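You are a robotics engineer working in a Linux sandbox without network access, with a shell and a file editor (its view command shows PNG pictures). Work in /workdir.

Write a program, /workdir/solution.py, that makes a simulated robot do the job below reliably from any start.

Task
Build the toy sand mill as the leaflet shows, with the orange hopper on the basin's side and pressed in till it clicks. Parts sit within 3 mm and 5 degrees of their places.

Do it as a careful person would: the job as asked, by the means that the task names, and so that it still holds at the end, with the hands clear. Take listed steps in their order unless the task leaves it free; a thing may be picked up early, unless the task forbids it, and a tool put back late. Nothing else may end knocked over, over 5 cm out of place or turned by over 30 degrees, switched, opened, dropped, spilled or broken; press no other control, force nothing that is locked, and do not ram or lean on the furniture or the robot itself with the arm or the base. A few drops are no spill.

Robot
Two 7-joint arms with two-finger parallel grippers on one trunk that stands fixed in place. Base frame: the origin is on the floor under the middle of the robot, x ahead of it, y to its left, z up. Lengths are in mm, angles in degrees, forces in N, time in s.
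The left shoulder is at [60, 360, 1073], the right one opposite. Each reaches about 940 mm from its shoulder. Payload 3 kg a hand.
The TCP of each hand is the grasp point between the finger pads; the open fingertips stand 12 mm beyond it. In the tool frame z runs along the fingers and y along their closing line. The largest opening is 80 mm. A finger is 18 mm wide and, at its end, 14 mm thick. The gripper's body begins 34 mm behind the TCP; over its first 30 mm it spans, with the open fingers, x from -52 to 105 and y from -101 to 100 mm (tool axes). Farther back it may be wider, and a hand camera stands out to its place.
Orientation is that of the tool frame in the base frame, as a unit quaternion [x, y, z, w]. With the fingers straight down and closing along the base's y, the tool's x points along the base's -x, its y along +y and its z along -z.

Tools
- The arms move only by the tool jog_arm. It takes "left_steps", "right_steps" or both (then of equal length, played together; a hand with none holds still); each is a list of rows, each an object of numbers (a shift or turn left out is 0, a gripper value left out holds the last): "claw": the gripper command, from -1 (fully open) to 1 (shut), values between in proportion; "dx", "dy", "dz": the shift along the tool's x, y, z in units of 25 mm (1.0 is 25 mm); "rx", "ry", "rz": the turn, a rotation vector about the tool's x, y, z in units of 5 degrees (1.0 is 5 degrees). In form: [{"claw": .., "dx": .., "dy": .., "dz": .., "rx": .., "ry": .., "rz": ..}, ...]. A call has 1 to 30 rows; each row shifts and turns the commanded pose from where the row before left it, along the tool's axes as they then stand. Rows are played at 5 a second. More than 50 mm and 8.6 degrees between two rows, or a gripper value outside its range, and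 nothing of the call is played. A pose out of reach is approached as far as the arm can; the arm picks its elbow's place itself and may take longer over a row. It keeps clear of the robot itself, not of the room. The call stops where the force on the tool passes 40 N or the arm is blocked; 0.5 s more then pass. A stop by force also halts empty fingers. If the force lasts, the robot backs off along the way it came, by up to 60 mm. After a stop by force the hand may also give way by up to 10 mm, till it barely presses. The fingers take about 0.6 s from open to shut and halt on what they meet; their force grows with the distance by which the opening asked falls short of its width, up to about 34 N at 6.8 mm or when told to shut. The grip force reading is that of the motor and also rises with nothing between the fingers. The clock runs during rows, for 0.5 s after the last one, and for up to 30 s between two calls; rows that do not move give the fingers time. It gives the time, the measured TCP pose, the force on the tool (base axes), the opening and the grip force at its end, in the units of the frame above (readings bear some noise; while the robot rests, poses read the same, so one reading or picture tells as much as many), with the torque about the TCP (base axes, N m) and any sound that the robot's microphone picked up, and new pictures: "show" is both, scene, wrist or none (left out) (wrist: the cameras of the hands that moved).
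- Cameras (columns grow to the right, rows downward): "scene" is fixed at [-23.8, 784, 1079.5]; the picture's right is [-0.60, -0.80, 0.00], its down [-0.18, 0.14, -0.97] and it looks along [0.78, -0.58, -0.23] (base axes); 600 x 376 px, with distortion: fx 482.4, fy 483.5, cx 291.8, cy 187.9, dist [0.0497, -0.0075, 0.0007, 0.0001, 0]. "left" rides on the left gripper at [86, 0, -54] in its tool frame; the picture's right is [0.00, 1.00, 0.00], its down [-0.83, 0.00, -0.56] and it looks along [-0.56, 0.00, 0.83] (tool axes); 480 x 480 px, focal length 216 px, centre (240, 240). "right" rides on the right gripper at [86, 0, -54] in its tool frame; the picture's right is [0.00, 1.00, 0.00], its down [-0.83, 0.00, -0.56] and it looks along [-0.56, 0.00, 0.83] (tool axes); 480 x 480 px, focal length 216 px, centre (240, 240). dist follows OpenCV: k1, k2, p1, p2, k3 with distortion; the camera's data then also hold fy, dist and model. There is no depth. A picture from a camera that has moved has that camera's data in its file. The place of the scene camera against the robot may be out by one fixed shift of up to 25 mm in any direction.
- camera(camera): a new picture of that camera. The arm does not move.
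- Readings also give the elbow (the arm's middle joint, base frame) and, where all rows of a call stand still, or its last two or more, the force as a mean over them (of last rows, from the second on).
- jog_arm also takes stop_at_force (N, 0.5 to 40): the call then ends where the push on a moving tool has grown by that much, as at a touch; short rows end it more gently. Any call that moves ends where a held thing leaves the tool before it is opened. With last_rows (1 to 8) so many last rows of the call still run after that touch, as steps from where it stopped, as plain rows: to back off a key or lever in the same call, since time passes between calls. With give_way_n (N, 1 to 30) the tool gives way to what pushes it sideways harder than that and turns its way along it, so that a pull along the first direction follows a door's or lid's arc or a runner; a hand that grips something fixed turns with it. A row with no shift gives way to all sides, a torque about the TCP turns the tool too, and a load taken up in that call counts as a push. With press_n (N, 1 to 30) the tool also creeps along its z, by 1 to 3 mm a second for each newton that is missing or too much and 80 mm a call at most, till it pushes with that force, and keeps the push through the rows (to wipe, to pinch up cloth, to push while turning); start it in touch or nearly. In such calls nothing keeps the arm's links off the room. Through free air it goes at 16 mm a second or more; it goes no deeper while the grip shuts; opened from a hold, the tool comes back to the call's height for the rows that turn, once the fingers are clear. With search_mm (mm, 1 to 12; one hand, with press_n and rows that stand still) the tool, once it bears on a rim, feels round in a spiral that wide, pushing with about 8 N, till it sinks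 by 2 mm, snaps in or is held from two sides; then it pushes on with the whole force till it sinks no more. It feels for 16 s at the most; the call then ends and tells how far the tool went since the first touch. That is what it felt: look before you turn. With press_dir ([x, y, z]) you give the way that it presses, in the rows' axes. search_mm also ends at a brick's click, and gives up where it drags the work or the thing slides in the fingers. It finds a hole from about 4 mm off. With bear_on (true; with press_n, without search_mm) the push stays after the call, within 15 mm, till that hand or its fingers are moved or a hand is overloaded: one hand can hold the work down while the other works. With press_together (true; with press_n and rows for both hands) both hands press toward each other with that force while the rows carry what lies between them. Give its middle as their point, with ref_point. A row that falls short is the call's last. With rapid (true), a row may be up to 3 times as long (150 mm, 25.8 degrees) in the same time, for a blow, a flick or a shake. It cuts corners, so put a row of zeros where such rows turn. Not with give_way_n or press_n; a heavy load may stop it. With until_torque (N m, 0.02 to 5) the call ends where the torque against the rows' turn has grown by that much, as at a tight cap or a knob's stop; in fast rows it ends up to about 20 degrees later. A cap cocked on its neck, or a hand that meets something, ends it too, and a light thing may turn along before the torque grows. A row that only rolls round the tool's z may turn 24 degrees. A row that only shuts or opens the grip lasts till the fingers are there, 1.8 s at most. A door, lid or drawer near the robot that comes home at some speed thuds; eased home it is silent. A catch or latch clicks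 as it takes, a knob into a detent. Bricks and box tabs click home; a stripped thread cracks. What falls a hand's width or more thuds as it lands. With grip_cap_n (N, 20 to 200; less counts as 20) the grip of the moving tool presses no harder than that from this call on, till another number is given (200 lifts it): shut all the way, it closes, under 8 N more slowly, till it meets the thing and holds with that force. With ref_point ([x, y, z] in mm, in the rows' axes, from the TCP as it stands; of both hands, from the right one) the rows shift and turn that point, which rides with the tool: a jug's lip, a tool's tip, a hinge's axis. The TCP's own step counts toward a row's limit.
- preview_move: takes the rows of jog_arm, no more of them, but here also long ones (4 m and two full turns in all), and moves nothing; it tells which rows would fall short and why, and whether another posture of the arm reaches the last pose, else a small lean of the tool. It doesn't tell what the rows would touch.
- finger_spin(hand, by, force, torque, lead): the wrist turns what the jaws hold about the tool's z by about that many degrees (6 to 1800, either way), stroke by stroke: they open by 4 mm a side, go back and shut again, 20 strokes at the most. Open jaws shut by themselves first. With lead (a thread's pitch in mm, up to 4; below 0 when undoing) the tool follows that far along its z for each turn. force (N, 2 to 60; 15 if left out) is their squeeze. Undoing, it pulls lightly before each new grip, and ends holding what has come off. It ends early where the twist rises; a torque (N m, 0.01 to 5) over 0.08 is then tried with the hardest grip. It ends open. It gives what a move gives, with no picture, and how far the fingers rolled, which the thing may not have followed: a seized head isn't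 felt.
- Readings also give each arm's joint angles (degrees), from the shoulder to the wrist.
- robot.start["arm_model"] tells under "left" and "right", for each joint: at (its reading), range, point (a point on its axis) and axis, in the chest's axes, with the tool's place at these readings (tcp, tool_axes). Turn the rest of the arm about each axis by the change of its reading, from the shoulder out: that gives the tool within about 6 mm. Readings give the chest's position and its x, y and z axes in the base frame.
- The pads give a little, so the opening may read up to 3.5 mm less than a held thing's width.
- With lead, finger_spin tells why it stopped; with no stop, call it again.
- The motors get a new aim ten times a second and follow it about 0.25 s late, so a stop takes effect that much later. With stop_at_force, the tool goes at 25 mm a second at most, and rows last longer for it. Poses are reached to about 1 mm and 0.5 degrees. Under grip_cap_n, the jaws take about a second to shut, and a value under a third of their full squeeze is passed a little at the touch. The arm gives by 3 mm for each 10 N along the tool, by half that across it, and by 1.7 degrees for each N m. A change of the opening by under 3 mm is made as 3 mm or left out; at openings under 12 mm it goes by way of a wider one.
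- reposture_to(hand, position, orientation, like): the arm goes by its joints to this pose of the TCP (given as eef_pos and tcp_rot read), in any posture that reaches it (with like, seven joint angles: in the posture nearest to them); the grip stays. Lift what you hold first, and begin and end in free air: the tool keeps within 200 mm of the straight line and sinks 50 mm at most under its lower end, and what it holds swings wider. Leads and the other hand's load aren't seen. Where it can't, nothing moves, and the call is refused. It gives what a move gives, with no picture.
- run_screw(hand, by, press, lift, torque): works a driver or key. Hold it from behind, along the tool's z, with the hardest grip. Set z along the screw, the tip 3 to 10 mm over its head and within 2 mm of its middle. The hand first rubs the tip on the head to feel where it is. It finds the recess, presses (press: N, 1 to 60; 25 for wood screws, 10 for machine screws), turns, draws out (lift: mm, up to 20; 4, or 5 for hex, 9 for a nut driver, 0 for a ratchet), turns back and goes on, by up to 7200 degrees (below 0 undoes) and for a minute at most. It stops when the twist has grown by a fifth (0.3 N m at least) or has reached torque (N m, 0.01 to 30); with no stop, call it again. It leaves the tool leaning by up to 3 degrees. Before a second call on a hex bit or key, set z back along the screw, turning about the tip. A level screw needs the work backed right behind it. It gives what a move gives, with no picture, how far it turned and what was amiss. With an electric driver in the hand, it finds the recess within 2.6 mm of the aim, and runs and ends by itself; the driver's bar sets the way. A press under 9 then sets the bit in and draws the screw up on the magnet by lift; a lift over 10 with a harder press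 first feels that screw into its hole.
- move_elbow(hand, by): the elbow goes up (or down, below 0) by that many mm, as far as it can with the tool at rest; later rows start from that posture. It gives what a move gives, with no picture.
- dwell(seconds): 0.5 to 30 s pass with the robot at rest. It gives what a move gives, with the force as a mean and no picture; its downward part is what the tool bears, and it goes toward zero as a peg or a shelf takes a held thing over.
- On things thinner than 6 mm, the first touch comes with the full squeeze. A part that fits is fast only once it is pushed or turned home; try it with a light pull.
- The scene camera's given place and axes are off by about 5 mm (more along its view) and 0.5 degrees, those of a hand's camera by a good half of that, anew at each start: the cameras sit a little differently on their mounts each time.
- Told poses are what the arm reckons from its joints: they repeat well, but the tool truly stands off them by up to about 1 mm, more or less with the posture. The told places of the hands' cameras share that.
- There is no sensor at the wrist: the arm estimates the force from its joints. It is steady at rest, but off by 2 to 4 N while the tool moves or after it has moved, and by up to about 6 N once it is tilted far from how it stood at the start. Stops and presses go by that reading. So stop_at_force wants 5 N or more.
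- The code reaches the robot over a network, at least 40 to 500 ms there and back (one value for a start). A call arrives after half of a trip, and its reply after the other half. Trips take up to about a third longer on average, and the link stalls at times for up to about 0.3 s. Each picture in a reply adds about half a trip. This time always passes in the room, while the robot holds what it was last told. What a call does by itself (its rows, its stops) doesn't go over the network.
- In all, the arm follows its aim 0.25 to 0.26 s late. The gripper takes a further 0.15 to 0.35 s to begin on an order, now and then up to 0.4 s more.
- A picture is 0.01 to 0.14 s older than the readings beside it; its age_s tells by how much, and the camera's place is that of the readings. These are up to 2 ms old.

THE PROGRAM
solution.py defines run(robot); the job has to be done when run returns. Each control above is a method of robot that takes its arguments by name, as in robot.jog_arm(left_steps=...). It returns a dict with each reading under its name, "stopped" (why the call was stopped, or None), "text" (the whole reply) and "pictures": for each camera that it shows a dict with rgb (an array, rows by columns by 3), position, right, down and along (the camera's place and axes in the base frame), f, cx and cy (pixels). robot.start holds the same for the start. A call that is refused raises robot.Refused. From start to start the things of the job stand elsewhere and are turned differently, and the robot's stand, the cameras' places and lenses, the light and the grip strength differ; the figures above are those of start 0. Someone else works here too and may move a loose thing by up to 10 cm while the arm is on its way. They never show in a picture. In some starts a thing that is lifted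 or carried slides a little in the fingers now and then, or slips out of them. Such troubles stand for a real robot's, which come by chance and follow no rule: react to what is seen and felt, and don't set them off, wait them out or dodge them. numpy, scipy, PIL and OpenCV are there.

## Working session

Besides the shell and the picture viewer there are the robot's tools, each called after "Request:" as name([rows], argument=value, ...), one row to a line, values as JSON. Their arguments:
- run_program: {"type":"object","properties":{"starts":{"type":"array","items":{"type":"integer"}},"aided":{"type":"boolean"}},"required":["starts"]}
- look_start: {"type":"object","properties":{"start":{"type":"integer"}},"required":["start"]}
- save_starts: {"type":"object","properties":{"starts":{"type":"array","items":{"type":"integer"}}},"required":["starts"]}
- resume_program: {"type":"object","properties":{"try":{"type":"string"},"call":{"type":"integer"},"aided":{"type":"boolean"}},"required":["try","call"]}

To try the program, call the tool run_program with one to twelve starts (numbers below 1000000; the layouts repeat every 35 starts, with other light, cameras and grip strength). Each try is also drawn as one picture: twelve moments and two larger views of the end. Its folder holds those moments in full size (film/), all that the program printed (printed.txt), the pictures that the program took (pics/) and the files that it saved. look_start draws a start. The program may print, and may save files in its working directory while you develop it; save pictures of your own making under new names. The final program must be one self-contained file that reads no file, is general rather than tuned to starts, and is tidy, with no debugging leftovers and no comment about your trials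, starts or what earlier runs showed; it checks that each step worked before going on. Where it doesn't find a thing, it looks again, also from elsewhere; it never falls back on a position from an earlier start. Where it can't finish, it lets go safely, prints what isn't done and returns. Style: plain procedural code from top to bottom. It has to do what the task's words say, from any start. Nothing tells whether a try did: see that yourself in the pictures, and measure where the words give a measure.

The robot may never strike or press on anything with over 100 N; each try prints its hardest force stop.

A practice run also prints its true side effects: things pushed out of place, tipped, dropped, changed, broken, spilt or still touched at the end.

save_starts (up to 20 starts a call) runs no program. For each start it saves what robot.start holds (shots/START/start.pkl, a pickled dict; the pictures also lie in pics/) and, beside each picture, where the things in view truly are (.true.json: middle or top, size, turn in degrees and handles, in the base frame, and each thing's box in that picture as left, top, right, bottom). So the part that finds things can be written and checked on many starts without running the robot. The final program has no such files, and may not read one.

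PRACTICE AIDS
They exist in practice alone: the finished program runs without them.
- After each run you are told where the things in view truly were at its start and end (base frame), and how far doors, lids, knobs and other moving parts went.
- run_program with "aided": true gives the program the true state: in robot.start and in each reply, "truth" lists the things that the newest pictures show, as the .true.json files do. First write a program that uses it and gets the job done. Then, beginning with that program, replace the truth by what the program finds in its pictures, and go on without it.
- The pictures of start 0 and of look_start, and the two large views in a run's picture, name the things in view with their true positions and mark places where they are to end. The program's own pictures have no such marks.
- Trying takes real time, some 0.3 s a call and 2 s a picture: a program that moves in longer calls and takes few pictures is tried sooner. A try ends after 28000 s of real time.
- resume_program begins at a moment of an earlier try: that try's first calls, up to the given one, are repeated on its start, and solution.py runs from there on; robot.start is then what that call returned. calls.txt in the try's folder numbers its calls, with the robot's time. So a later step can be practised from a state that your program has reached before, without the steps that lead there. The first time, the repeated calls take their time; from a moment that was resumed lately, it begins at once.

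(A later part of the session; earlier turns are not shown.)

```bash
cd /workdir && cat src/60_task.py
```

```text
def loose_parts(world):
    return [thing for thing in others_than(world, *world["mill"]) if thing["kind"] not in ("ball", "leaflet")]


def steps_ahead(world):
    """The parts still to be added, as things that stand in their places."""
    base = world["mill"][0]["pose"]
    return [{"kind": kind, "pose": base @ place} for kind, _, place in STEPS[len(world["mill"]) - 1:]]


def stand(world, thing):
    """Levels a thing that stands upright on the table. Returns whether it does."""
    kind, up, centre = thing["kind"], upward_axis(thing), shift(*middle_of(thing))
    level = centre @ tilted_onto(-up) @ inverse(centre) @ thing["pose"]
    stands = angle_between(up, UP) < 6 and abs(world["table"] - lowest(kind, level)) < 4
    if stands:
        put(world, thing, grounded(kind, level, world["table"]))
    return stands


def plan_aside(world, thing, keep_free=()):
    """Plans to move a part to where it can be had when its turn comes, away from the given things."""
    ahead = steps_ahead(world)
    last = max(k for k, step in enumerate(ahead) if step["kind"] == thing["kind"])
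    zones = [{"kind": "ball", "pose": shift(*other["pose"][:2, 3], world["table"])} for other in keep_free]
    return plan(world, thing, ahead[last]["pose"], ahead[:last] + zones)


def plan_next(world, thing):
    """Plans to build a part in if it is its turn, else to move it aside."""
    step = steps_ahead(world)[0]
    return plan(world, thing, step["pose"]) if step["kind"] == thing["kind"] else plan_aside(world, thing)


def with_room(world, thing, planner):
    """The planner's move for a part or, where neighbours hem the part in, a move that takes one of them away."""
    move, removed = planner(world, thing), []
    eased, centres = move["cost"], np.array([middle_of(thing), world["mill"][0]["pose"][:3, 3]])
    for neighbour in sorted(loose_parts(world), key=lambda part: min(norm(centres - middle_of(part)) * [1, 1.5]))[1:]:
        if eased + REGRIP * len(removed) < move["cost"] or REGRIP * (len(removed) + 1) > move["cost"]:
            break
        removed.append(neighbour)
        eased = planner({**world, "things": others_than(world, *removed)}, thing)["cost"]
    for neighbour in reversed(removed if eased + REGRIP * len(removed) < move["cost"] else []):
        aside = plan_aside(world, neighbour, [thing, neighbour])
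        if aside["cost"] + eased < move["cost"]:
            return {**aside, "cost": aside["cost"] + eased}
    return move


def next_move(world):
    """The leaflet's next step, unless a part lies amiss or would be hemmed in by the growing mill."""
    ahead, loose = steps_ahead(world), loose_parts(world)
    fixed = others_than(world, *loose)
    maps = [relief(world, fixed + ahead[:count]) for count in range(len(ahead))]
    urgent = [(thing, plan_next) for thing in sorted(loose, key=lambda part: -middle_of(part)[2])
              if not stand(world, thing)]
    for thing in loose:
        last = max(k for k, step in enumerate(ahead) if step["kind"] == thing["kind"])
        now, soon, then = (grip_costs(world, maps[count], thing["kind"], [thing["pose"]]).min()
                           for count in (0, min(1, last), last))
        if then > now + REGRIP and soon > now + 0.3:
            urgent.append((thing, plan_aside))
    for thing, planner in urgent:
        move = with_room(world, thing, planner)
        if np.isfinite(move["cost"]):
            return move
    moves = [with_room(world, thing, plan_next) for thing in loose if thing["kind"] == ahead[0]["kind"]]
    move = min(moves, key=lambda move: move["cost"], default={"cost": np.inf})
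    require(np.isfinite(move["cost"]), f"there is no way to get at the {NAMES[ahead[0]['kind']]}")
    return move


# ---------------------------------------------------------------- moving about and keeping watch

def travel(world, hand, goal, opening=None):
    """Goes up and across to the goal, or as far above it as is clear of all things, if there is a way."""
    if world["busy"] != hand:
        park(world, world["busy"])
        world["busy"] = hand
    points, step = [hand_points(round(opening_of(world, hand))), hand_points(opening or 0)], 45
    if world["held"]:
        load = carry(world["held"]["in_hand"], shape(world["held"]["kind"])["cloud"])
        points, step = points + [load, load - 15 * goal[2, :3]], 20
    maps = relief(world, others_than(world, world["held"]))
    if any(thing["lost"] for thing in world["things"]):
        maps = maps.clip(world["table"] + (300 if world["mill"][-1]["lost"] else 110))
    path = route(world, maps, hand, goal, np.vstack(points))
    if path:
        require(not jog(world, hand, path[:1], step=20), "the hand was stopped on its way up")
        for leg in np.array_split(path[1:], 1 + len(path) // 18):
            require(not jog(world, hand, leg, step, opening=opening, still=2), "the hand was stopped on its way")
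            straighten(world, hand)
    return bool(path)


def park(world, hand):
    require(travel(world, hand, hand_pose(world["chest"] + [350, SIDE[hand] * 480, 30], 0), 80),
            f"the {hand} hand has no way back")


def look_over(world):
    """Views of the whole table from high up."""
    views = []
    for hand in (OTHER[world["busy"]], world["busy"]):
        for aside, yaw in ((480, -35), (170, 0)):
            place = world["chest"] + [510, SIDE[hand] * aside, -10]
            if travel(world, hand, hand_pose(place, SIDE[hand] * yaw, 10), 80):
                views.append(look(world, hand))
    return views


def look_around(world, point, hand=None, sides=(-70, 0, 70)):
    """Views of a place from several sides, and after each setback from other ones."""
    hand = hand or min(HANDS, key=lambda h: norm(point - shoulder(world, h)) + 150 * (h != world["busy"]))
    place, views = [*point[:2], max(world["table"] + 170, point[2] + 70)], []
    yaw = bearing(point - shoulder(world, hand)) - SIDE[hand] * 40 * (max(world["setbacks"] - 1, 0) % 4)
    for side in sides:
        for back in (50, 130, 210, 320):
            if travel(world, hand, hand_pose(place, yaw + side) @ shift(back), 80):
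                views.append(look(world, hand))
                break
    return views


def survey(world):
    """Finds the table, the cameras' true mounts and the things."""
    views = [make_view(world, hand, world["robot"].start["pictures"][hand]) for hand in HANDS]
    calibrate(world, views, (14, 10, 7, 5, 3, 3))
    views += look_over(world)
    world["table"] = guess_table(views) + 3
    for batch in (world["things"][:5], world["things"]):
        for thing in batch:
            if thing["lost"]:
                hunt(world, thing, views)
        calibrate(world, views, (8, 6, 4, 3, 3, 2, 2))
    places = np.array([thing["pose"][:3, 3] for thing in loose_parts(world)])
    require(len(places) > 3, "the mill's parts are not in sight")
    for hand in (world["busy"], OTHER[world["busy"]]):
        nearest = np.argsort(norm(places - shoulder(world, hand)))[:4]
        views += look_around(world, places[nearest].mean(axis=0) + 120 * UP, hand, (-80, 80))
    calibrate(world, views, (6, 4, 3, 3, 2, 2))
    for thing in world["things"]:
        if thing["lost"]:
            hunt(world, thing, views)
    world["tabletop"] = ConvexHull([thing["pose"][:2, 3] for thing in others_than(world)]).equations


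def follow(world, thing, views):
    """Fits a loose thing, or the base with all that is built on it, to new views. Returns the likeness."""
    fit(world, body_of(world, thing), views, ON_TABLE if stand(world, thing) else LYING, (9, 6, 4, 3, 2, 2))
    return likeness(world, body_of(world, thing), views)


def review(world, views, target):
    """Checks whether the things around the hand's target still are where they were. Names those that are gone.

    Glare can hide a thing, so one that has turned up again where it was missed is not doubted twice.
    """
    names = []
    for thing in others_than(world, target, *world["mill"][1:]):
        body, before = body_of(world, thing), thing["pose"]
        near = [view for view in views if norm((before - view["tool"])[:2, 3]) < 260]
        coloured, seen, facing = sum((colour_share(world, v, part) for v in near for part in body), np.zeros(3))
        doubted = any(gap(before, pose)[0] < 6 for pose in world["doubts"])
        if thing["kind"] == "leaflet" or doubted or seen < 300 or likeness(world, body, near) > 0.4:
            continue
        match, plain = follow(world, thing, near), seen > max(0.65 * facing, 800)
        if match < 0.3 and (coloured < 0.4 * seen or (plain and thing["kind"] != "ball")):
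            put(world, thing, before, lost=True)
            world["doubts"].append(before)
            names.append(NAMES[thing["kind"]])
        elif match < 0.7 or not plain:
            put(world, thing, before)
    return names


def keep_watch(world, view, target):
    gone = review(world, [view], target)
    require(not gone, f"the {' and the '.join(gone)} left its place")


def find_again(world, thing):
    """Looks for a lost thing around where it was last, then all over the table, then at its likeliest place."""
    last, views = thing["pose"], []
    for everywhere in (False, True, False):
        x, y = middle_of(thing)[:2]
        if everywhere:
            hunt(world, thing, views + look_over(world), fallen=True)
        elif x > WORKSPACE[0]:
            views = look_around(world, np.array([x, y, world["table"]]))
            require(views, f"there is no way to look for the {NAMES[thing['kind']]}")
            review(world, views, thing)
            hunt(world, thing, views, (x - 220, y - 220, x + 220, y + 220), fallen=True)
        if not thing["lost"]:
            return
    put(world, thing, last, lost=True)


# ---------------------------------------------------------------- picking and placing

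FIRM = slack_of(0.3, 0.3, 0.2, 0.3, 0.2, 0.7)
SLIDING = slack_of(3, 0.4, 5, 1, 4, 1)
PLAY = slack_of(0.5, 0.5, 0.2, 0.1, 0.1, 0.7)
ENTRY = 12


def sight(world, move, view):
    """Finds the part to be picked in a view. Returns the tool's pose for the grip."""
    thing, grip = move["thing"], move["grip"]
    thing["lost"] = follow(world, thing, [view]) < 0.4
    require(not thing["lost"], f"the {NAMES[thing['kind']]} left its place")
    tool = nearest_twin(thing["kind"], thing["pose"], move["from"]) @ grip["pose"]
    distance, angle = gap(tool, move["from"] @ grip["pose"])
    require(distance < 6 and angle < 10, f"the {NAMES[thing['kind']]} stands a little elsewhere")
    return raised(tool, max(0, world["table"] + 2 - carry(tool, hand_points(grip["opening"]))[:, 2].min()))


def pick_up(world, move):
    thing, hand, grip = move["thing"], move["hand"], move["grip"]
    name, thing["pose"] = NAMES[thing["kind"]], move["from"]
    require(travel(world, hand, entry_to(thing["pose"] @ grip["pose"]), grip["opening"]),
            f"there is no way to the {name}")
    view = look(world, hand)
    tool = sight(world, move, view)
    keep_watch(world, view, thing)
    way_in = [raised(entry_to(tool), view["tool"][2, 3] - entry_to(tool)[2, 3]), entry_to(tool), tool]
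    jog(world, hand, way_in, step=8, stop_at_force=8)
    # From this close the flag's pole hides its pennant, and the hand's shadow its foot.
    if thing["kind"] != "flag":
        tool = sight(world, move, look(world, hand))
    off = inverse(tool_pose(world, hand)) @ tool
    require(norm(off[:3, 3]) < 4, f"the fingers did not get round the {name}")
    thing["in_hand"] = shift(y=-off[1, 3]) @ inverse(tool_pose(world, hand)) @ thing["pose"]
    set_fingers(world, hand, 0)
    thing["width"], thing["opening"] = opening_of(world, hand), grip["opening"]
    if abs(thing["width"] - grip["width"] + 0.5) > 3.5:
        thing["lost"] = True
        set_fingers(world, hand, grip["opening"])
        raise Setback(f"the fingers missed the {name}")
    world["held"] = thing
    jog(world, hand, [raised(world["aim"][hand], 16)], step=6)


def measure_held(world, view):
    """Finds how the held part sits in the fingers. Returns whether it has slid."""
    thing, tool = world["held"], view["tool"]
    frame, gripped = tool @ turn("y", bearing(tool[2, [2, 0]])), thing["pose"]
    as_gripped = likeness(world, [thing], [view])
    fit(world, [thing], [view], FIRM, (7, 5, 4, 3, 2), frame)
    settled, as_settled = thing["pose"], likeness(world, [thing], [view])
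    guesses = [frame @ shift(z=-down) @ turn("y", swing) @ inverse(frame) @ gripped
               for swing in (0, 12, -12) for down in (0, 7, 14, 21, -7, -14)]
    slid = best_fit(world, thing, [view], guesses, SLIDING, frame) > max(as_gripped, as_settled) + 0.2
    if slid or (as_settled > as_gripped + 0.05 and thing["kind"] not in ("flag", "hopper")):
        thing["in_hand"] = inverse(tool) @ (thing["pose"] if slid else settled)
    thing["pose"] = tool @ thing["in_hand"]
    return slid


def bring_over(world, hand, goals):
    """Carries the held part to above the handiest of some poses, and returns that pose."""
    thing = world["held"]
    twins = np.array([goal @ twin for goal in goals for twin in symmetries(thing["kind"])]).reshape(-1, 4, 4)
    tools = raised(twins @ inverse(thing["in_hand"]), 2)
    costs = pose_costs(world, relief(world, others_than(world, thing)), hand, tools, thing["opening"])
    costs += [0.001 * sum(gap(tool, world["aim"][hand])) for tool in tools]
    for k in np.argsort(costs)[:4]:
        if np.isfinite(costs[k]) and travel(world, hand, raised(tools[k], 25)):
            return twins[k]
    raise Setback(f"there is no way to put the {NAMES[thing['kind']]} down")


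def let_go(world, hand):
    thing, world["held"] = world["held"], None
    thing["pose"] = tool_pose(world, hand) @ thing["in_hand"]
    set_fingers(world, hand, thing["opening"])
    jog(world, hand, [raised(world["aim"][hand], 55)], step=8, still=1)


def set_down(world, hand, goals):
    """Lowers the held part till it touches the table and lets it go."""
    thing = world["held"]
    goal = bring_over(world, hand, goals)
    view = look(world, hand)
    measure_held(world, view)
    keep_watch(world, view, thing)
    tool = goal @ inverse(thing["in_hand"])
    jog(world, hand, [raised(tool, view["tool"][2, 3] - tool[2, 3]), raised(tool, 8)], step=8, stop_at_force=7)
    require(gap(tool, tool_pose(world, hand))[0] < 25, f"something lies under the {NAMES[thing['kind']]}")
    jog(world, hand, [raised(tool, -8)], step=1.2, stop_at_force=5)
    let_go(world, hand)
    thing["lost"] = follow(world, thing, [look(world, hand)]) < CONVINCING or not stand(world, thing)


def set_aside(world):
    """Puts the held part on a free piece of table, as upright as the grip allows."""
    thing, hand = world["held"], world["busy"]
    tools = np.array(symmetries(thing["kind"])) @ inverse(thing["in_hand"])
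    rest, _ = max(landings(thing["kind"]), key=lambda way: is_sound(way[0] @ tools, thing["opening"], 0).any())
    spots = free_spots(world, relief(world, others_than(world, thing)), thing["kind"])
    set_down(world, hand, [shift(*spot, world["table"]) @ turn("z", yaw) @ rest for spot in spots
                           if norm(spot - tool_pose(world, hand)[:2, 3]) > 40 * (world["setbacks"] - 1)
                           for yaw in range(0, 360, 90)])


def drag(world, move):
    thing, hand, before = move["thing"], move["hand"], move["thing"]["pose"]
    require(travel(world, hand, raised(move["tool"], 30), 0), f"there is no way to the {NAMES[thing['kind']]}")
    thing["lost"] = follow(world, thing, [look(world, hand)]) < 0.3 or gap(before, thing["pose"])[0] > 6
    require(not thing["lost"], f"the {NAMES[thing['kind']]} left its place")
    jog(world, hand, [raised(move["tool"], -6)], step=3, stop_at_force=5)
    if gap(move["tool"], tool_pose(world, hand))[0] < 12:
        press(world, hand, 6, [move["way"] @ world["aim"][hand]], step=3)
    thing["lost"] = True
    jog(world, hand, [raised(world["aim"][hand], 55)], step=8)


def locate(world, view, place):
    """Where the next part's place lies, going most by the parts that bear it."""
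    mill = world["mill"]
    match = follow(world, mill[0], [view])
    bearers = [part for part in mill
               if part["kind"] == STEPS[len(mill) - 1][1] and part["place"][1, 3] * place[1, 3] > -PEG_Y]
    fit(world, bearers, [view], PLAY, (3, 2, 2), mill[0]["pose"] @ place)
    seat = bearers[0]["pose"] @ inverse(bearers[0]["place"]) @ place
    return seat, max(match, likeness(world, bearers, [view]))


def line_up(world, hand, place, height):
    """Looks at the held part and its place, and brings it to that height above. Returns the seated tool's pose."""
    thing, view, base = world["held"], look(world, hand), world["mill"][0]
    slid = measure_held(world, view)
    measurable = thing["width"] > 20 and thing["kind"] != "hopper"
    require(measurable or not slid, f"the {NAMES[thing['kind']]} slid in the fingers")
    if place[2, 3] < BLUE_TOP:
        keep_watch(world, view, thing)
    seat, match = locate(world, view, place)
    if match < 0.3 and sum(colour_share(world, view, part)[1] for part in world["mill"]) > 2000:
        put(world, base, base["pose"], lost=True)
        raise Setback("the mill left its place")
    tool = seat @ inverse(thing["in_hand"])
    above = raised(tool, max(height, view["tool"][2, 3] - tool[2, 3]))
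    jog(world, hand, [above, raised(tool, height)], step=6, still=1, stop_at_force=7)
    return tool


def press(world, hand, force, goals=(), **options):
    jog(world, hand, goals, press_n=force, press_dir=(-world["aim"][hand][2, :3]).tolist(), **options)


def insert(world, hand, place):
    """Pushes the held part home in its place, feeling for it where it catches."""
    thing = world["held"]
    # The flag's socket overhangs the bridge's legs, so a push on it would tip the bridge.
    spare = 2 * (thing["kind"] == "flag")
    for attempt in range(4):
        line_up(world, hand, place, ENTRY + 5)
        tool = line_up(world, hand, place, ENTRY + 3)
        jog(world, hand, [raised(tool, spare - 1.5)], step=2, stop_at_force=7)
        if tool_pose(world, hand)[2, 3] > tool[2, 3] + spare + 1:
            press(world, hand, 8, still=8)
        if attempt > 1 and tool_pose(world, hand)[2, 3] > tool[2, 3] + 5:
            press(world, hand, 10, still=3, search_mm=2 * attempt - 1)
        if thing["kind"] == "hopper" and tool_pose(world, hand)[2, 3] < tool[2, 3] + 6:
            for force in (20, 30, 30):
                press(world, hand, force, still=12)
                if world["reading"].get("heard"):
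                    return
        view = look(world, hand)
        measure_held(world, view)
        if thing["kind"] != "hopper" and thing["pose"][2, 3] < locate(world, view, place)[0][2, 3] + 3:
            return
        jog(world, hand, [raised(world["aim"][hand], 10)], step=4, still=1)
    raise Setback(f"the {NAMES[thing['kind']]} does not go home")


def misfit(world, thing, views, seat):
    """Fits a part on its own. Returns its distance and its angle from its seat, and its likeness."""
    spins = thing["kind"] == "wheel"
    guesses = [seat @ turn("y", spin) for spin in (range(0, 60, 8) if spins else [0])]
    match = best_fit(world, thing, views, guesses, slack_of(1, 1, 2, 1, 8 if spins else 1, 4), seat)
    distance, angle = gap(nearest_twin(thing["kind"], thing["pose"], seat), seat)
    return distance, angle_between(thing["pose"][:3, 1], seat[:3, 1]) if spins else angle, match


def add_to_mill(world, hand):
    """Puts the held part in its place in the mill, lets go and checks that it sits right."""
    thing, base = world["held"], world["mill"][0]
    kind, _, place = STEPS[len(world["mill"]) - 1]
    place = inverse(base["pose"]) @ bring_over(world, hand, [base["pose"] @ place])
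    insert(world, hand, place)
    let_go(world, hand)
    views = [look(world, hand)]
    for last in (False, True):
        if last:
            views += look_around(world, middle_of(thing), hand)
        follow(world, base, views)
        distance, angle, match = misfit(world, thing, views, base["pose"] @ place)
        sits = kind == "hopper" or (distance < 3 and angle < 3 and match > 0.45)
        if sits and (last or kind != "flag"):
            thing["place"] = inverse(base["pose"]) @ thing["pose"] if kind == "wheel" else place
            world["mill"].append(thing)
            return
    thing["lost"] = match < 0.45
    raise Setback(f"the {NAMES[kind]} does not sit right")


def make_a_move(world):
    """Puts right what the last setback left, then brings one part nearer to its place."""
    if world["held"]:
        set_aside(world)
    parts = [thing for thing in world["things"] if thing["kind"] not in ("ball", "leaflet")]
    while any(thing["lost"] for thing in parts):
        parts.sort(key=lambda thing: (thing["lost"], thing["kind"] == "base"))
        find_again(world, parts.pop())
        require(not world["mill"][0]["lost"], "the mill is not in sight")
    move = next_move(world)
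    if not move["grip"]:
        drag(world, move)
        return
    pick_up(world, move)
    if move["final"]:
        add_to_mill(world, move["hand"])
    else:
        set_down(world, move["hand"], [move["to"]])


def withdraw(world):
    if world["held"]:
        set_aside(world)
    park(world, world["busy"])


def persist(world, action, tries):
    """Does something, and again after each setback. Returns whether it worked."""
    for world["setbacks"] in range(tries):
        try:
            action(world)
            return True
        except (Setback, world["robot"].Refused) as trouble:
            print("Setback:", trouble)
    return False


def run(robot):
    kinds = ["leaflet", "green", "green", "blue", "blue", "wheel", "wheel", "ball", "base", "hopper",
             "strainer", "bridge", "flag"]
    things = [{"kind": kind, "pose": np.eye(4), "place": np.eye(4), "lost": True} for kind in kinds]
    world = {"robot": robot, "reading": robot.start, "arm": robot.start["arm_model"],
             "chest": np.array(robot.start["chest position"], float), "busy": "right", "held": None,
             "mount": {hand: nominal_mount(hand) for hand in HANDS},
             "cast": {hand: colour_cast(robot.start["pictures"][hand]) for hand in HANDS},
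             "table": 0, "doubts": [], "things": things, "mill": [things[kinds.index("base")]]}
    world["aim"] = {hand: tool_pose(world, hand) for hand in HANDS}
    going = persist(world, survey, 3)
    for _ in range(40):
        if going and len(world["mill"]) <= len(STEPS):
            going = persist(world, make_a_move, 10)
    persist(world, withdraw, 3)
    for kind, _, _ in STEPS[len(world["mill"]) - 1:]:
        print(f"Not done: the {NAMES[kind]} is not in its place.")
```

```bash
cd /workdir && cat src/10_shapes.py src/40_arm.py
```

```text
# ---------------------------------------------------------------- shapes

# A colour's lowest and highest hue and its least saturation.
HUES = {"red": (-8, 8, 0.5), "orange": (6, 29, 0.55), "yellow": (33, 58, 0.43), "lime": (59, 82, 0.4),
        "green": (105, 155, 0.36), "blue": (200, 235, 0.4), "purple": (250, 292, 0.33),
        "pink": (-45, -9, 0.3)}
COLOURS = [*HUES, "black", "white", "bright"]
BLACK, WHITE, BRIGHT = range(len(HUES), len(COLOURS))

NAMES = {"base": "yellow base", "blue": "blue frame", "green": "green frame", "wheel": "paddle wheel",
         "bridge": "white bridge", "hopper": "orange hopper", "strainer": "purple strainer", "flag": "flag",
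         "ball": "tennis ball", "leaflet": "leaflet"}

PEG_X, PEG_Y = 16, 29
FRAME_HEIGHT = {"blue": 60, "green": 84}
PLATE_TOP = 14
BLUE_TOP = PLATE_TOP + FRAME_HEIGHT["blue"]
GREEN_TOP = BLUE_TOP + FRAME_HEIGHT["green"]
BRIDGE_TOP = GREEN_TOP + 52
HOPPER_X, FLAG_X = 22, -34

# The leaflet's steps: a part, what bears it, and its place in the base's frame, which lies amid
# the base's pegs with x toward the basin.
STEPS = [("blue", "base", shift(0, PEG_Y, PLATE_TOP)),
         ("blue", "base", shift(0, -PEG_Y, PLATE_TOP)),
         ("wheel", "blue", shift(0, 0, BLUE_TOP - 8)),
         ("green", "blue", shift(0, PEG_Y, BLUE_TOP)),
         ("green", "blue", shift(0, -PEG_Y, BLUE_TOP)),
         ("wheel", "green", shift(0, 0, GREEN_TOP - 8)),
         ("bridge", "green", shift(0, 0, GREEN_TOP)),
         ("hopper", "bridge", shift(HOPPER_X, 0, BRIDGE_TOP - 13)),
         ("strainer", "hopper", shift(HOPPER_X, 0, BRIDGE_TOP + 31)),
         ("flag", "bridge", shift(FLAG_X, 0, BRIDGE_TOP - 11))]

# How a part can lie when it has fallen over: its tilt, and the side toward which it fell.
FALLS = {"blue": [(90, 0), (90, 90)], "green": [(90, 0), (90, 90)], "wheel": [(59, 90)],
         "bridge": [(62, 0), (55, 180), (90, 90), (90, -90), (180, 0)], "hopper": [(65, 0), (180, 0)],
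         "strainer": [(138, 0)], "flag": [(90, side) for side in range(0, 360, 36)]}

# The leaflet's sheet and its coloured drawings: colour, to the left of the middle, up the sheet, radius.
SHEET = turn("y", 28.5)
DRAWINGS = [("yellow", 170, 222, 9), ("yellow", 130, 217, 9), ("blue", 57, 234, 9), ("red", -50, 230, 9),
            ("green", -144, 240, 7), ("red", 151, 141, 10), ("orange", -50, 149, 8),
            ("purple", -150, 142, 8), ("purple", -120, 51, 16), ("yellow", -160, 35, 14),
            ("yellow", -160, 67, 14)]


def box(x0, x1, y0, y1, z0, z1):
    return np.array(list(itertools.product((x0, x1), (y0, y1), (z0, z1))), float)


def ring(radius, z, x=0.0, y=0.0, count=24):
    angles = (np.arange(count) + 0.5) * 2 * np.pi / count
    return np.c_[x + radius * np.cos(angles), y + radius * np.sin(angles), np.full(count, float(z))]


def lathe(profile, x=0.0, y=0.0, count=24):
    return np.vstack([ring(radius, z, x, y, count) for radius, z in profile])


def peg(x, y, z):
    return lathe([(3.9, z), (3.9, z + 10.3), (3.2, z + 11)], x, y, 12)


def basin_outline(inset, z):
    arcs = ring(11.3 - inset, z, count=20)
    return arcs + np.sign(arcs) * [27.4, 38.5, 0] + [76.1, 0, 0]


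def slab(outline, half):
    return np.array([(x, y, z) for x, z in outline for y in (-half, half)], float)


def pieces(kind):
    """A thing as coloured convex pieces, each given by its corners, and the rims of its hollows."""
    if kind == "base":
        basin = np.vstack([basin_outline(0, 18.3), basin_outline(2, 0.5)])
        pegs = [peg(x, y, 13.5) for x in (-PEG_X, PEG_X) for y in (-PEG_Y, PEG_Y)]
        solids = [box(-51.5, 39.2, -49.6, 49.6, 0.5, 13.5), basin, *pegs]
        return [("yellow", solid) for solid in solids], [basin_outline(2.5, 18.3)]
    if kind in FRAME_HEIGHT:
        top = FRAME_HEIGHT[kind] - 0.3
        slot = top - 11.6
        post = slab([(4.4, slot), (25.7, slot), (25.7, top), (5.5, top), (4.4, top - 1.2)], 7.7)
        solids = [box(-25.7, 25.7, -7.7, 7.7, 0.5, slot), post, post * [-1, 1, 1],
                  peg(-PEG_X, 0, top), peg(PEG_X, 0, top)]
        return [(kind, solid) for solid in solids], []
    if kind == "wheel":
        solids = [carry(turn("y", a), box(-37.6, 37.6, -17.4, 17.4, -1.2, 1.2)) for a in (0, 60, 120)]
        for side in (turn("x", 90), turn("x", -90)):
            solids.append(carry(side, lathe([(27, 14.8), (27, 17.9)])))
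            solids.append(carry(side, lathe([(5.8, 17.9), (5.8, 20.2)], count=12)))
        axle = carry(turn("x", 90), lathe([(3.7, -35.3), (3.7, 35.3)], count=12))
        return [("red", solid) for solid in solids] + [("white", axle)], []
    if kind == "bridge":
        leg = box(-26, 26, 21, 37, 0.5, 51.7)
        solids = [box(-52, 46, -21, 21, 38.1, 51.7), leg, leg * [1, -1, 1]]
        return [("white", solid) for solid in solids], [ring(12.5, 51.7, HOPPER_X), ring(10.4, 51.7, FLAG_X)]
    if kind == "hopper":
        solids = [lathe([(11.5, 0.5), (11.5, 12.2)]), lathe([(15.1, 12.2), (28.6, 37.7), (28.9, 54)], count=36)]
        return [("orange", solid) for solid in solids], [ring(25.8, 54, count=36)]
    if kind == "strainer":
        solids = [lathe([(24.7, 0.5), (24.7, 10.5)]), lathe([(28.8, 10.5), (28.8, 12.7)], count=36),
                  lathe([(7.1, 12.7), (7.1, 32), (5.5, 33.6)], count=16)]
        return [("purple", solid) for solid in solids], [ring(21.9, 12.7, count=36)]
    if kind == "flag":
        return [("black", lathe([(9.7, 0.5), (9.7, 24.8)], count=20)),
                ("black", lathe([(2.3, 24.8), (2.3, 85.2)], count=12)),
                ("pink", slab([(0, 61.3), (0, 84.5), (25.7, 72.9)], 1))], []
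    if kind == "ball":
        arc = np.radians(np.arange(-75, 76, 25))
        return [("lime", lathe(zip(33 * np.cos(arc), 37 + 33 * np.sin(arc))))], []
    spots = [(colour, carry(SHEET @ shift(0, y, z) @ turn("y", -90), lathe([(r, 0), (r, 1)], count=8)))
             for colour, y, z, r in DRAWINGS]
    return [("white", carry(SHEET, box(0, 3, -210, 210, 0, 302))), *spots], []


def depth_in(planes, points):
    """How far points lie inside the nearest of some convex pieces; below zero outside them all."""
    return np.max([-(points @ p[:, :3].T + p[:, 3]).max(axis=1) for p in planes]
                  + [np.full(len(points), -np.inf)], axis=0)


def thinned(points, cell):
    return np.unique(np.round(points / cell), axis=0, return_index=True)[1]


def edge_rows(a, b, face_a, face_b, sharp, colour):
    count = max(1, round(norm(b - a) / 2.5))
    return [[*(a + (k + 0.5) / count * (b - a)), *unit(b - a), *face_a, *face_b, sharp, colour]
            for k in range(count)]


@functools.cache
def shape(kind):
    """A thing's bounding planes, points along its edges and points on its skin."""
    solids, rims = pieces(kind)
    hulls = [ConvexHull(corners) for _, corners in solids]
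    planes = [hull.equations[thinned(hull.equations, 0.001)] for hull in hulls]
    random = np.random.default_rng(0)
    edges, skin = [], []
    for k, hull in enumerate(hulls):
        colour, normals, others = COLOURS.index(solids[k][0]), hull.equations[:, :3], planes[:k] + planes[k + 1:]
        lines, dots = [], []
        for i, triangle in enumerate(hull.points[hull.simplices]):
            for opposite, j in enumerate(hull.neighbors[i]):
                if j > i and normals[i] @ normals[j] < 0.9999:
                    a, b = np.delete(triangle, opposite, axis=0)
                    lines += edge_rows(a, b, normals[i], normals[j], normals[i] @ normals[j] < 0.5, colour)
            area = norm(np.cross(*(triangle[1:] - triangle[0]))) / 2
            count = 1 + int(area / (40 if area > 1e4 else 3))
            dots += [[*p, *normals[i], colour] for p in random.dirichlet(np.ones(3), count) @ triangle]
        lines, dots = np.array(lines), np.array(dots)
        edges += list(lines[depth_in(others, lines[:, :3]) < -0.3])
        skin += list(dots[depth_in(others, dots[:, :3]) < -0.3])
    for rim in rims:
        for a, b in zip(rim, np.roll(rim, 1, axis=0)):
            edges += edge_rows(a, b, UP, UP, True, COLOURS.index(solids[0][0]))
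    edges, skin = np.array(edges), random.permutation(np.array(skin))
    skin = skin[thinned(skin[:, :3], 3.5)]
    if kind == "hopper":
        skin = skin[(skin[:, 5] < 0.9) | (norm(skin[:, :2]) > 26)]
    corners = np.vstack([hull.points for hull in hulls])
    cloud = np.vstack([corners, edges[:, :3], skin[:, :3]])
    middle = (corners.min(axis=0) + corners.max(axis=0)) / 2
    return {"pieces": planes, "planes": np.vstack(planes), "first": np.cumsum([0, *map(len, planes[:-1])]),
            "edge": edges[:, :3], "along": edges[:, 3:6], "face_a": edges[:, 6:9], "face_b": edges[:, 9:12],
            "sharp": edges[:, 12] > 0, "edge_colour": edges[:, 13].astype(int),
            "skin": skin[:, :3], "normal": skin[:, 3:6], "skin_colour": skin[:, 6].astype(int),
            "cloud": cloud[thinned(cloud, 12 if kind == "leaflet" else 6)], "corners": corners,
            "middle": middle, "half": np.ptp(corners, axis=0) / 2, "radius": norm(corners - middle).max()}


def middle_of(thing):
    return carry(thing["pose"], shape(thing["kind"])["middle"])


def lowest(kind, pose):
    return carry(pose, shape(kind)["corners"])[:, 2].min() - 0.5


def grounded(kind, pose, height=0.0):
    return raised(pose, height - lowest(kind, pose))


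def tilted_onto(down):
    """The smallest turn that brings a direction straight down."""
    axis = np.cross(down, -UP) + [1e-6, 0, 0]
    return twist([0, 0, 0, *(axis / norm(axis) * np.radians(angle_between(down, -UP)))])


def toppled(kind, tilt, side):
    return grounded(kind, turn("y", tilt) @ turn("z", side))


def rests(kind):
    """The ways in which a thing can lie on a table at height zero; upright comes first."""
    return [toppled(kind, *fall) for fall in [(0, 0), *FALLS[kind]]] if kind in FALLS else [np.eye(4)]


@functools.cache
def symmetries(kind):
    """The turns that leave a part looking the same."""
    if kind in ("hopper", "strainer"):
        return [turn("z", a) for a in range(0, 360, 15)]
    if kind == "wheel":
        return [turn("z", a) @ turn("y", b) for a in (0, 180) for b in range(0, 360, 60)]
    return [np.eye(4), turn("z", 180)] if kind in FRAME_HEIGHT else [np.eye(4)]


def nearest_twin(kind, pose, like):
    """Of the poses that look the same as the given one, the one that is turned most like another."""
    if kind in ("hopper", "strainer"):
        turned = inverse(pose) @ like
        return pose @ turn("z", bearing([turned[0, 0] + turned[1, 1], turned[1, 0] - turned[0, 1]]))
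    return min((pose @ twin for twin in symmetries(kind)), key=lambda twin: gap(twin, like)[1])


def upward_axis(thing):
    """Where a thing's top points; a wheel's top is between its highest paddles."""
    return max(((thing["pose"] @ twin)[:3, 2] for twin in symmetries(thing["kind"])), key=lambda axis: axis[2])


@functools.cache
def tumbles(kind):
    """A spread of the ways in which a part may lean on other things or lie on them."""
    downs = []
    for down in unit(np.random.default_rng(0).normal(size=(400, 3))):
        twins = np.array(symmetries(kind))[:, :3, :3] @ down
        if all((twins @ other).max() < 0.93 for other in downs):
            downs.append(down)
    return [grounded(kind, tilted_onto(down), height) for down in downs for height in (2, 16)]


# ---------------------------------------------------------------- arms

def forward(arm, joints):
    """For rows of joint angles: the tool's axes and place and each joint's axis and place, from the chest."""
    spin, offset = np.tile(np.eye(3), (len(joints), 1, 1)), np.zeros((len(joints), 3))
    axes, points = [], []
    for k, (axis, point) in enumerate(zip(np.array(arm["axis"]), np.array(arm["point"]))):
        axes.append(spin @ axis)
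        points.append(spin @ point + offset)
        spin = spin @ Rotation.from_rotvec(np.radians(joints[:, k:k + 1] - arm["at"][k]) * axis).as_matrix()
        offset = points[-1] - spin @ point
    return (spin @ np.array(arm["tool_axes"]).T, spin @ np.array(arm["tcp"]) + offset,
            np.stack(axes, axis=1), np.stack(points, axis=1))


def shoulder(world, hand):
    return world["chest"] + world["arm"][hand]["point"][0]


def postures(world, hand, poses):
    """Elbow-up joint angles for tool poses, and their strain, which is infinite out of reach."""
    arm, poses = world["arm"][hand], np.array(poses)
    low, high = np.array(arm["range"], float).T + [[8], [-8]]
    low[3], low[4], high[4] = 42, -110, 110
    joints = np.tile([0.0, 25, 0, 105, 0, 55, 0], (len(poses), 1))
    out = poses[:, :3, 3] - 200 * poses[:, :3, 2] - shoulder(world, hand)
    heading = np.degrees(np.arctan2(out[:, 1], out[:, 0]))
    yaw = np.degrees(np.arctan2(-poses[:, 1, 0] - poses[:, 0, 1], poses[:, 1, 1] - poses[:, 0, 0]))
    joints[:, 0], joints[:, 6] = -SIDE[hand] * heading, SIDE[hand] * (yaw - heading)
    moving = [0, 1, 3, 4, 5, 6]
    for _ in range(12):
        spin, place, axes, points = forward(arm, joints)
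        turning = Rotation.from_matrix(poses[:, :3, :3] @ spin.transpose(0, 2, 1)).as_rotvec()
        error = np.c_[(poses[:, :3, 3] - world["chest"] - place) / 400, turning]
        slopes = np.concatenate([np.cross(axes, place[:, None] - points) / 400, axes], axis=2)[:, moving]
        step = np.linalg.solve(slopes @ slopes.transpose(0, 2, 1) + 1e-3 * np.eye(6), slopes @ error[..., None])
        joints[:, moving] += np.degrees(step[..., 0]).clip(-25, 25)
        joints[:, :6] = joints[:, :6].clip(low[:6], high[:6])
    joints[:, 6] -= 360 * np.round((joints[:, 6] - (low[6] + high[6]) / 2) / 360)
    room = np.minimum(joints - low, high - joints)
    strain = np.sum(np.maximum(1 - room / 20, 0) ** 2, axis=1) + np.maximum(1 - joints[:, 5] / 20, 0) ** 2
    strain[(norm(error) > 0.003) | (joints[:, 5] < 6) | (room[:, 6] < 0)] = np.inf
    return joints, strain


def tool_pose(world, hand):
    pose = shift(*world["reading"][hand + "_eef_pos"])
    pose[:3, :3] = Rotation.from_quat(world["reading"][hand + "_tcp_rot"]).as_matrix()
    return pose


def opening_of(world, hand):
    return world["reading"][hand + "_width"]


def check_hold(world, hand):
    thing, squeeze = world["held"], world["reading"][hand + "_finger_force"]
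    if thing and (opening_of(world, hand) < 0.5 * thing["width"] - 1 or squeeze < 8):
        thing["pose"], thing["lost"], world["held"] = tool_pose(world, hand) @ thing["in_hand"], True, None
        raise Setback(f"the {NAMES[thing['kind']]} slipped out of the fingers")


def jog(world, hand, goals=(), step=40, spin=8, opening=None, still=0, **options):
    """Moves the tool in straight lines through the goals. Returns why it was stopped, or None."""
    marks = [world["aim"][hand]]
    for goal in goals:
        distance, angle = gap(marks[-1], goal)
        count = max(1, int(np.ceil(max(distance / step, angle / spin))))
        marks += [blend(marks[-1], goal, (k + 1) / count) for k in range(count)]
    marks += [marks[-1]] * still
    rows = []
    for a, b in zip(marks, marks[1:]):
        change = inverse(a) @ b
        numbers = np.r_[change[:3, 3] / 25, np.degrees(rotvec(change)) / 5].round(6)
        rows.append(dict(zip(("dx", "dy", "dz", "rx", "ry", "rz"), numbers.tolist())))
        if opening is not None:
            rows[-1]["claw"] = float(np.clip(1 - opening / 40, -1, 1))
    for first in range(0, len(rows), 30):
        world["reading"] = world["robot"].jog_arm(**{hand + "_steps": rows[first:first + 30]}, **options)
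        aim, reached = marks[min(first + 30, len(rows))], tool_pose(world, hand)
        distance, angle = gap(aim, reached)
        # Rows count from the commanded pose, which the readings only tell to about a millimetre.
        on_course = not world["reading"]["stopped"] and distance < 2 and angle < 1
        world["aim"][hand] = blend(aim, reached, 0.3 * bool(len(goals))) if on_course else reached
        check_hold(world, hand)
        if world["reading"]["stopped"]:
            return world["reading"]["stopped"]
    return None


def set_fingers(world, hand, opening):
    for _ in range(3):
        if not jog(world, hand, opening=opening, still=3):
            break


def straighten(world, hand):
    """Brings the elbow back up where turning the tool has let it wander."""
    pose = world["aim"][hand]
    joints, strain = postures(world, hand, [pose])
    if np.isfinite(strain[0]) and np.abs(joints[0] - world["reading"][hand + "_joint angles"]).max() > 10:
        try:
            world["reading"] = world["robot"].reposture_to(
                hand=hand, position=pose[:3, 3].tolist(), like=joints[0].tolist(),
                orientation=Rotation.from_matrix(pose[:3, :3]).as_quat().tolist())
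        except world["robot"].Refused:
            return
        world["aim"][hand] = tool_pose(world, hand) if world["reading"]["stopped"] else pose
        check_hold(world, hand)


def arc(world, hand, goal):
    """Tool poses from the present one to a goal, with all joints turning evenly."""
    now, then = world["reading"][hand + "_joint angles"], postures(world, hand, [goal])[0][0]
    count = 2 + int(max(gap(world["aim"][hand], goal)[0] / 30, norm(then - now) / 6.5))
    poses = np.tile(np.eye(4), (count, 1, 1))
    poses[:, :3, :3], places, _, _ = forward(world["arm"][hand], np.linspace(now, then, count))
    poses[:, :3, 3] = world["chest"] + places
    poses[0], poses[-1] = world["aim"][hand], goal
    return poses
```

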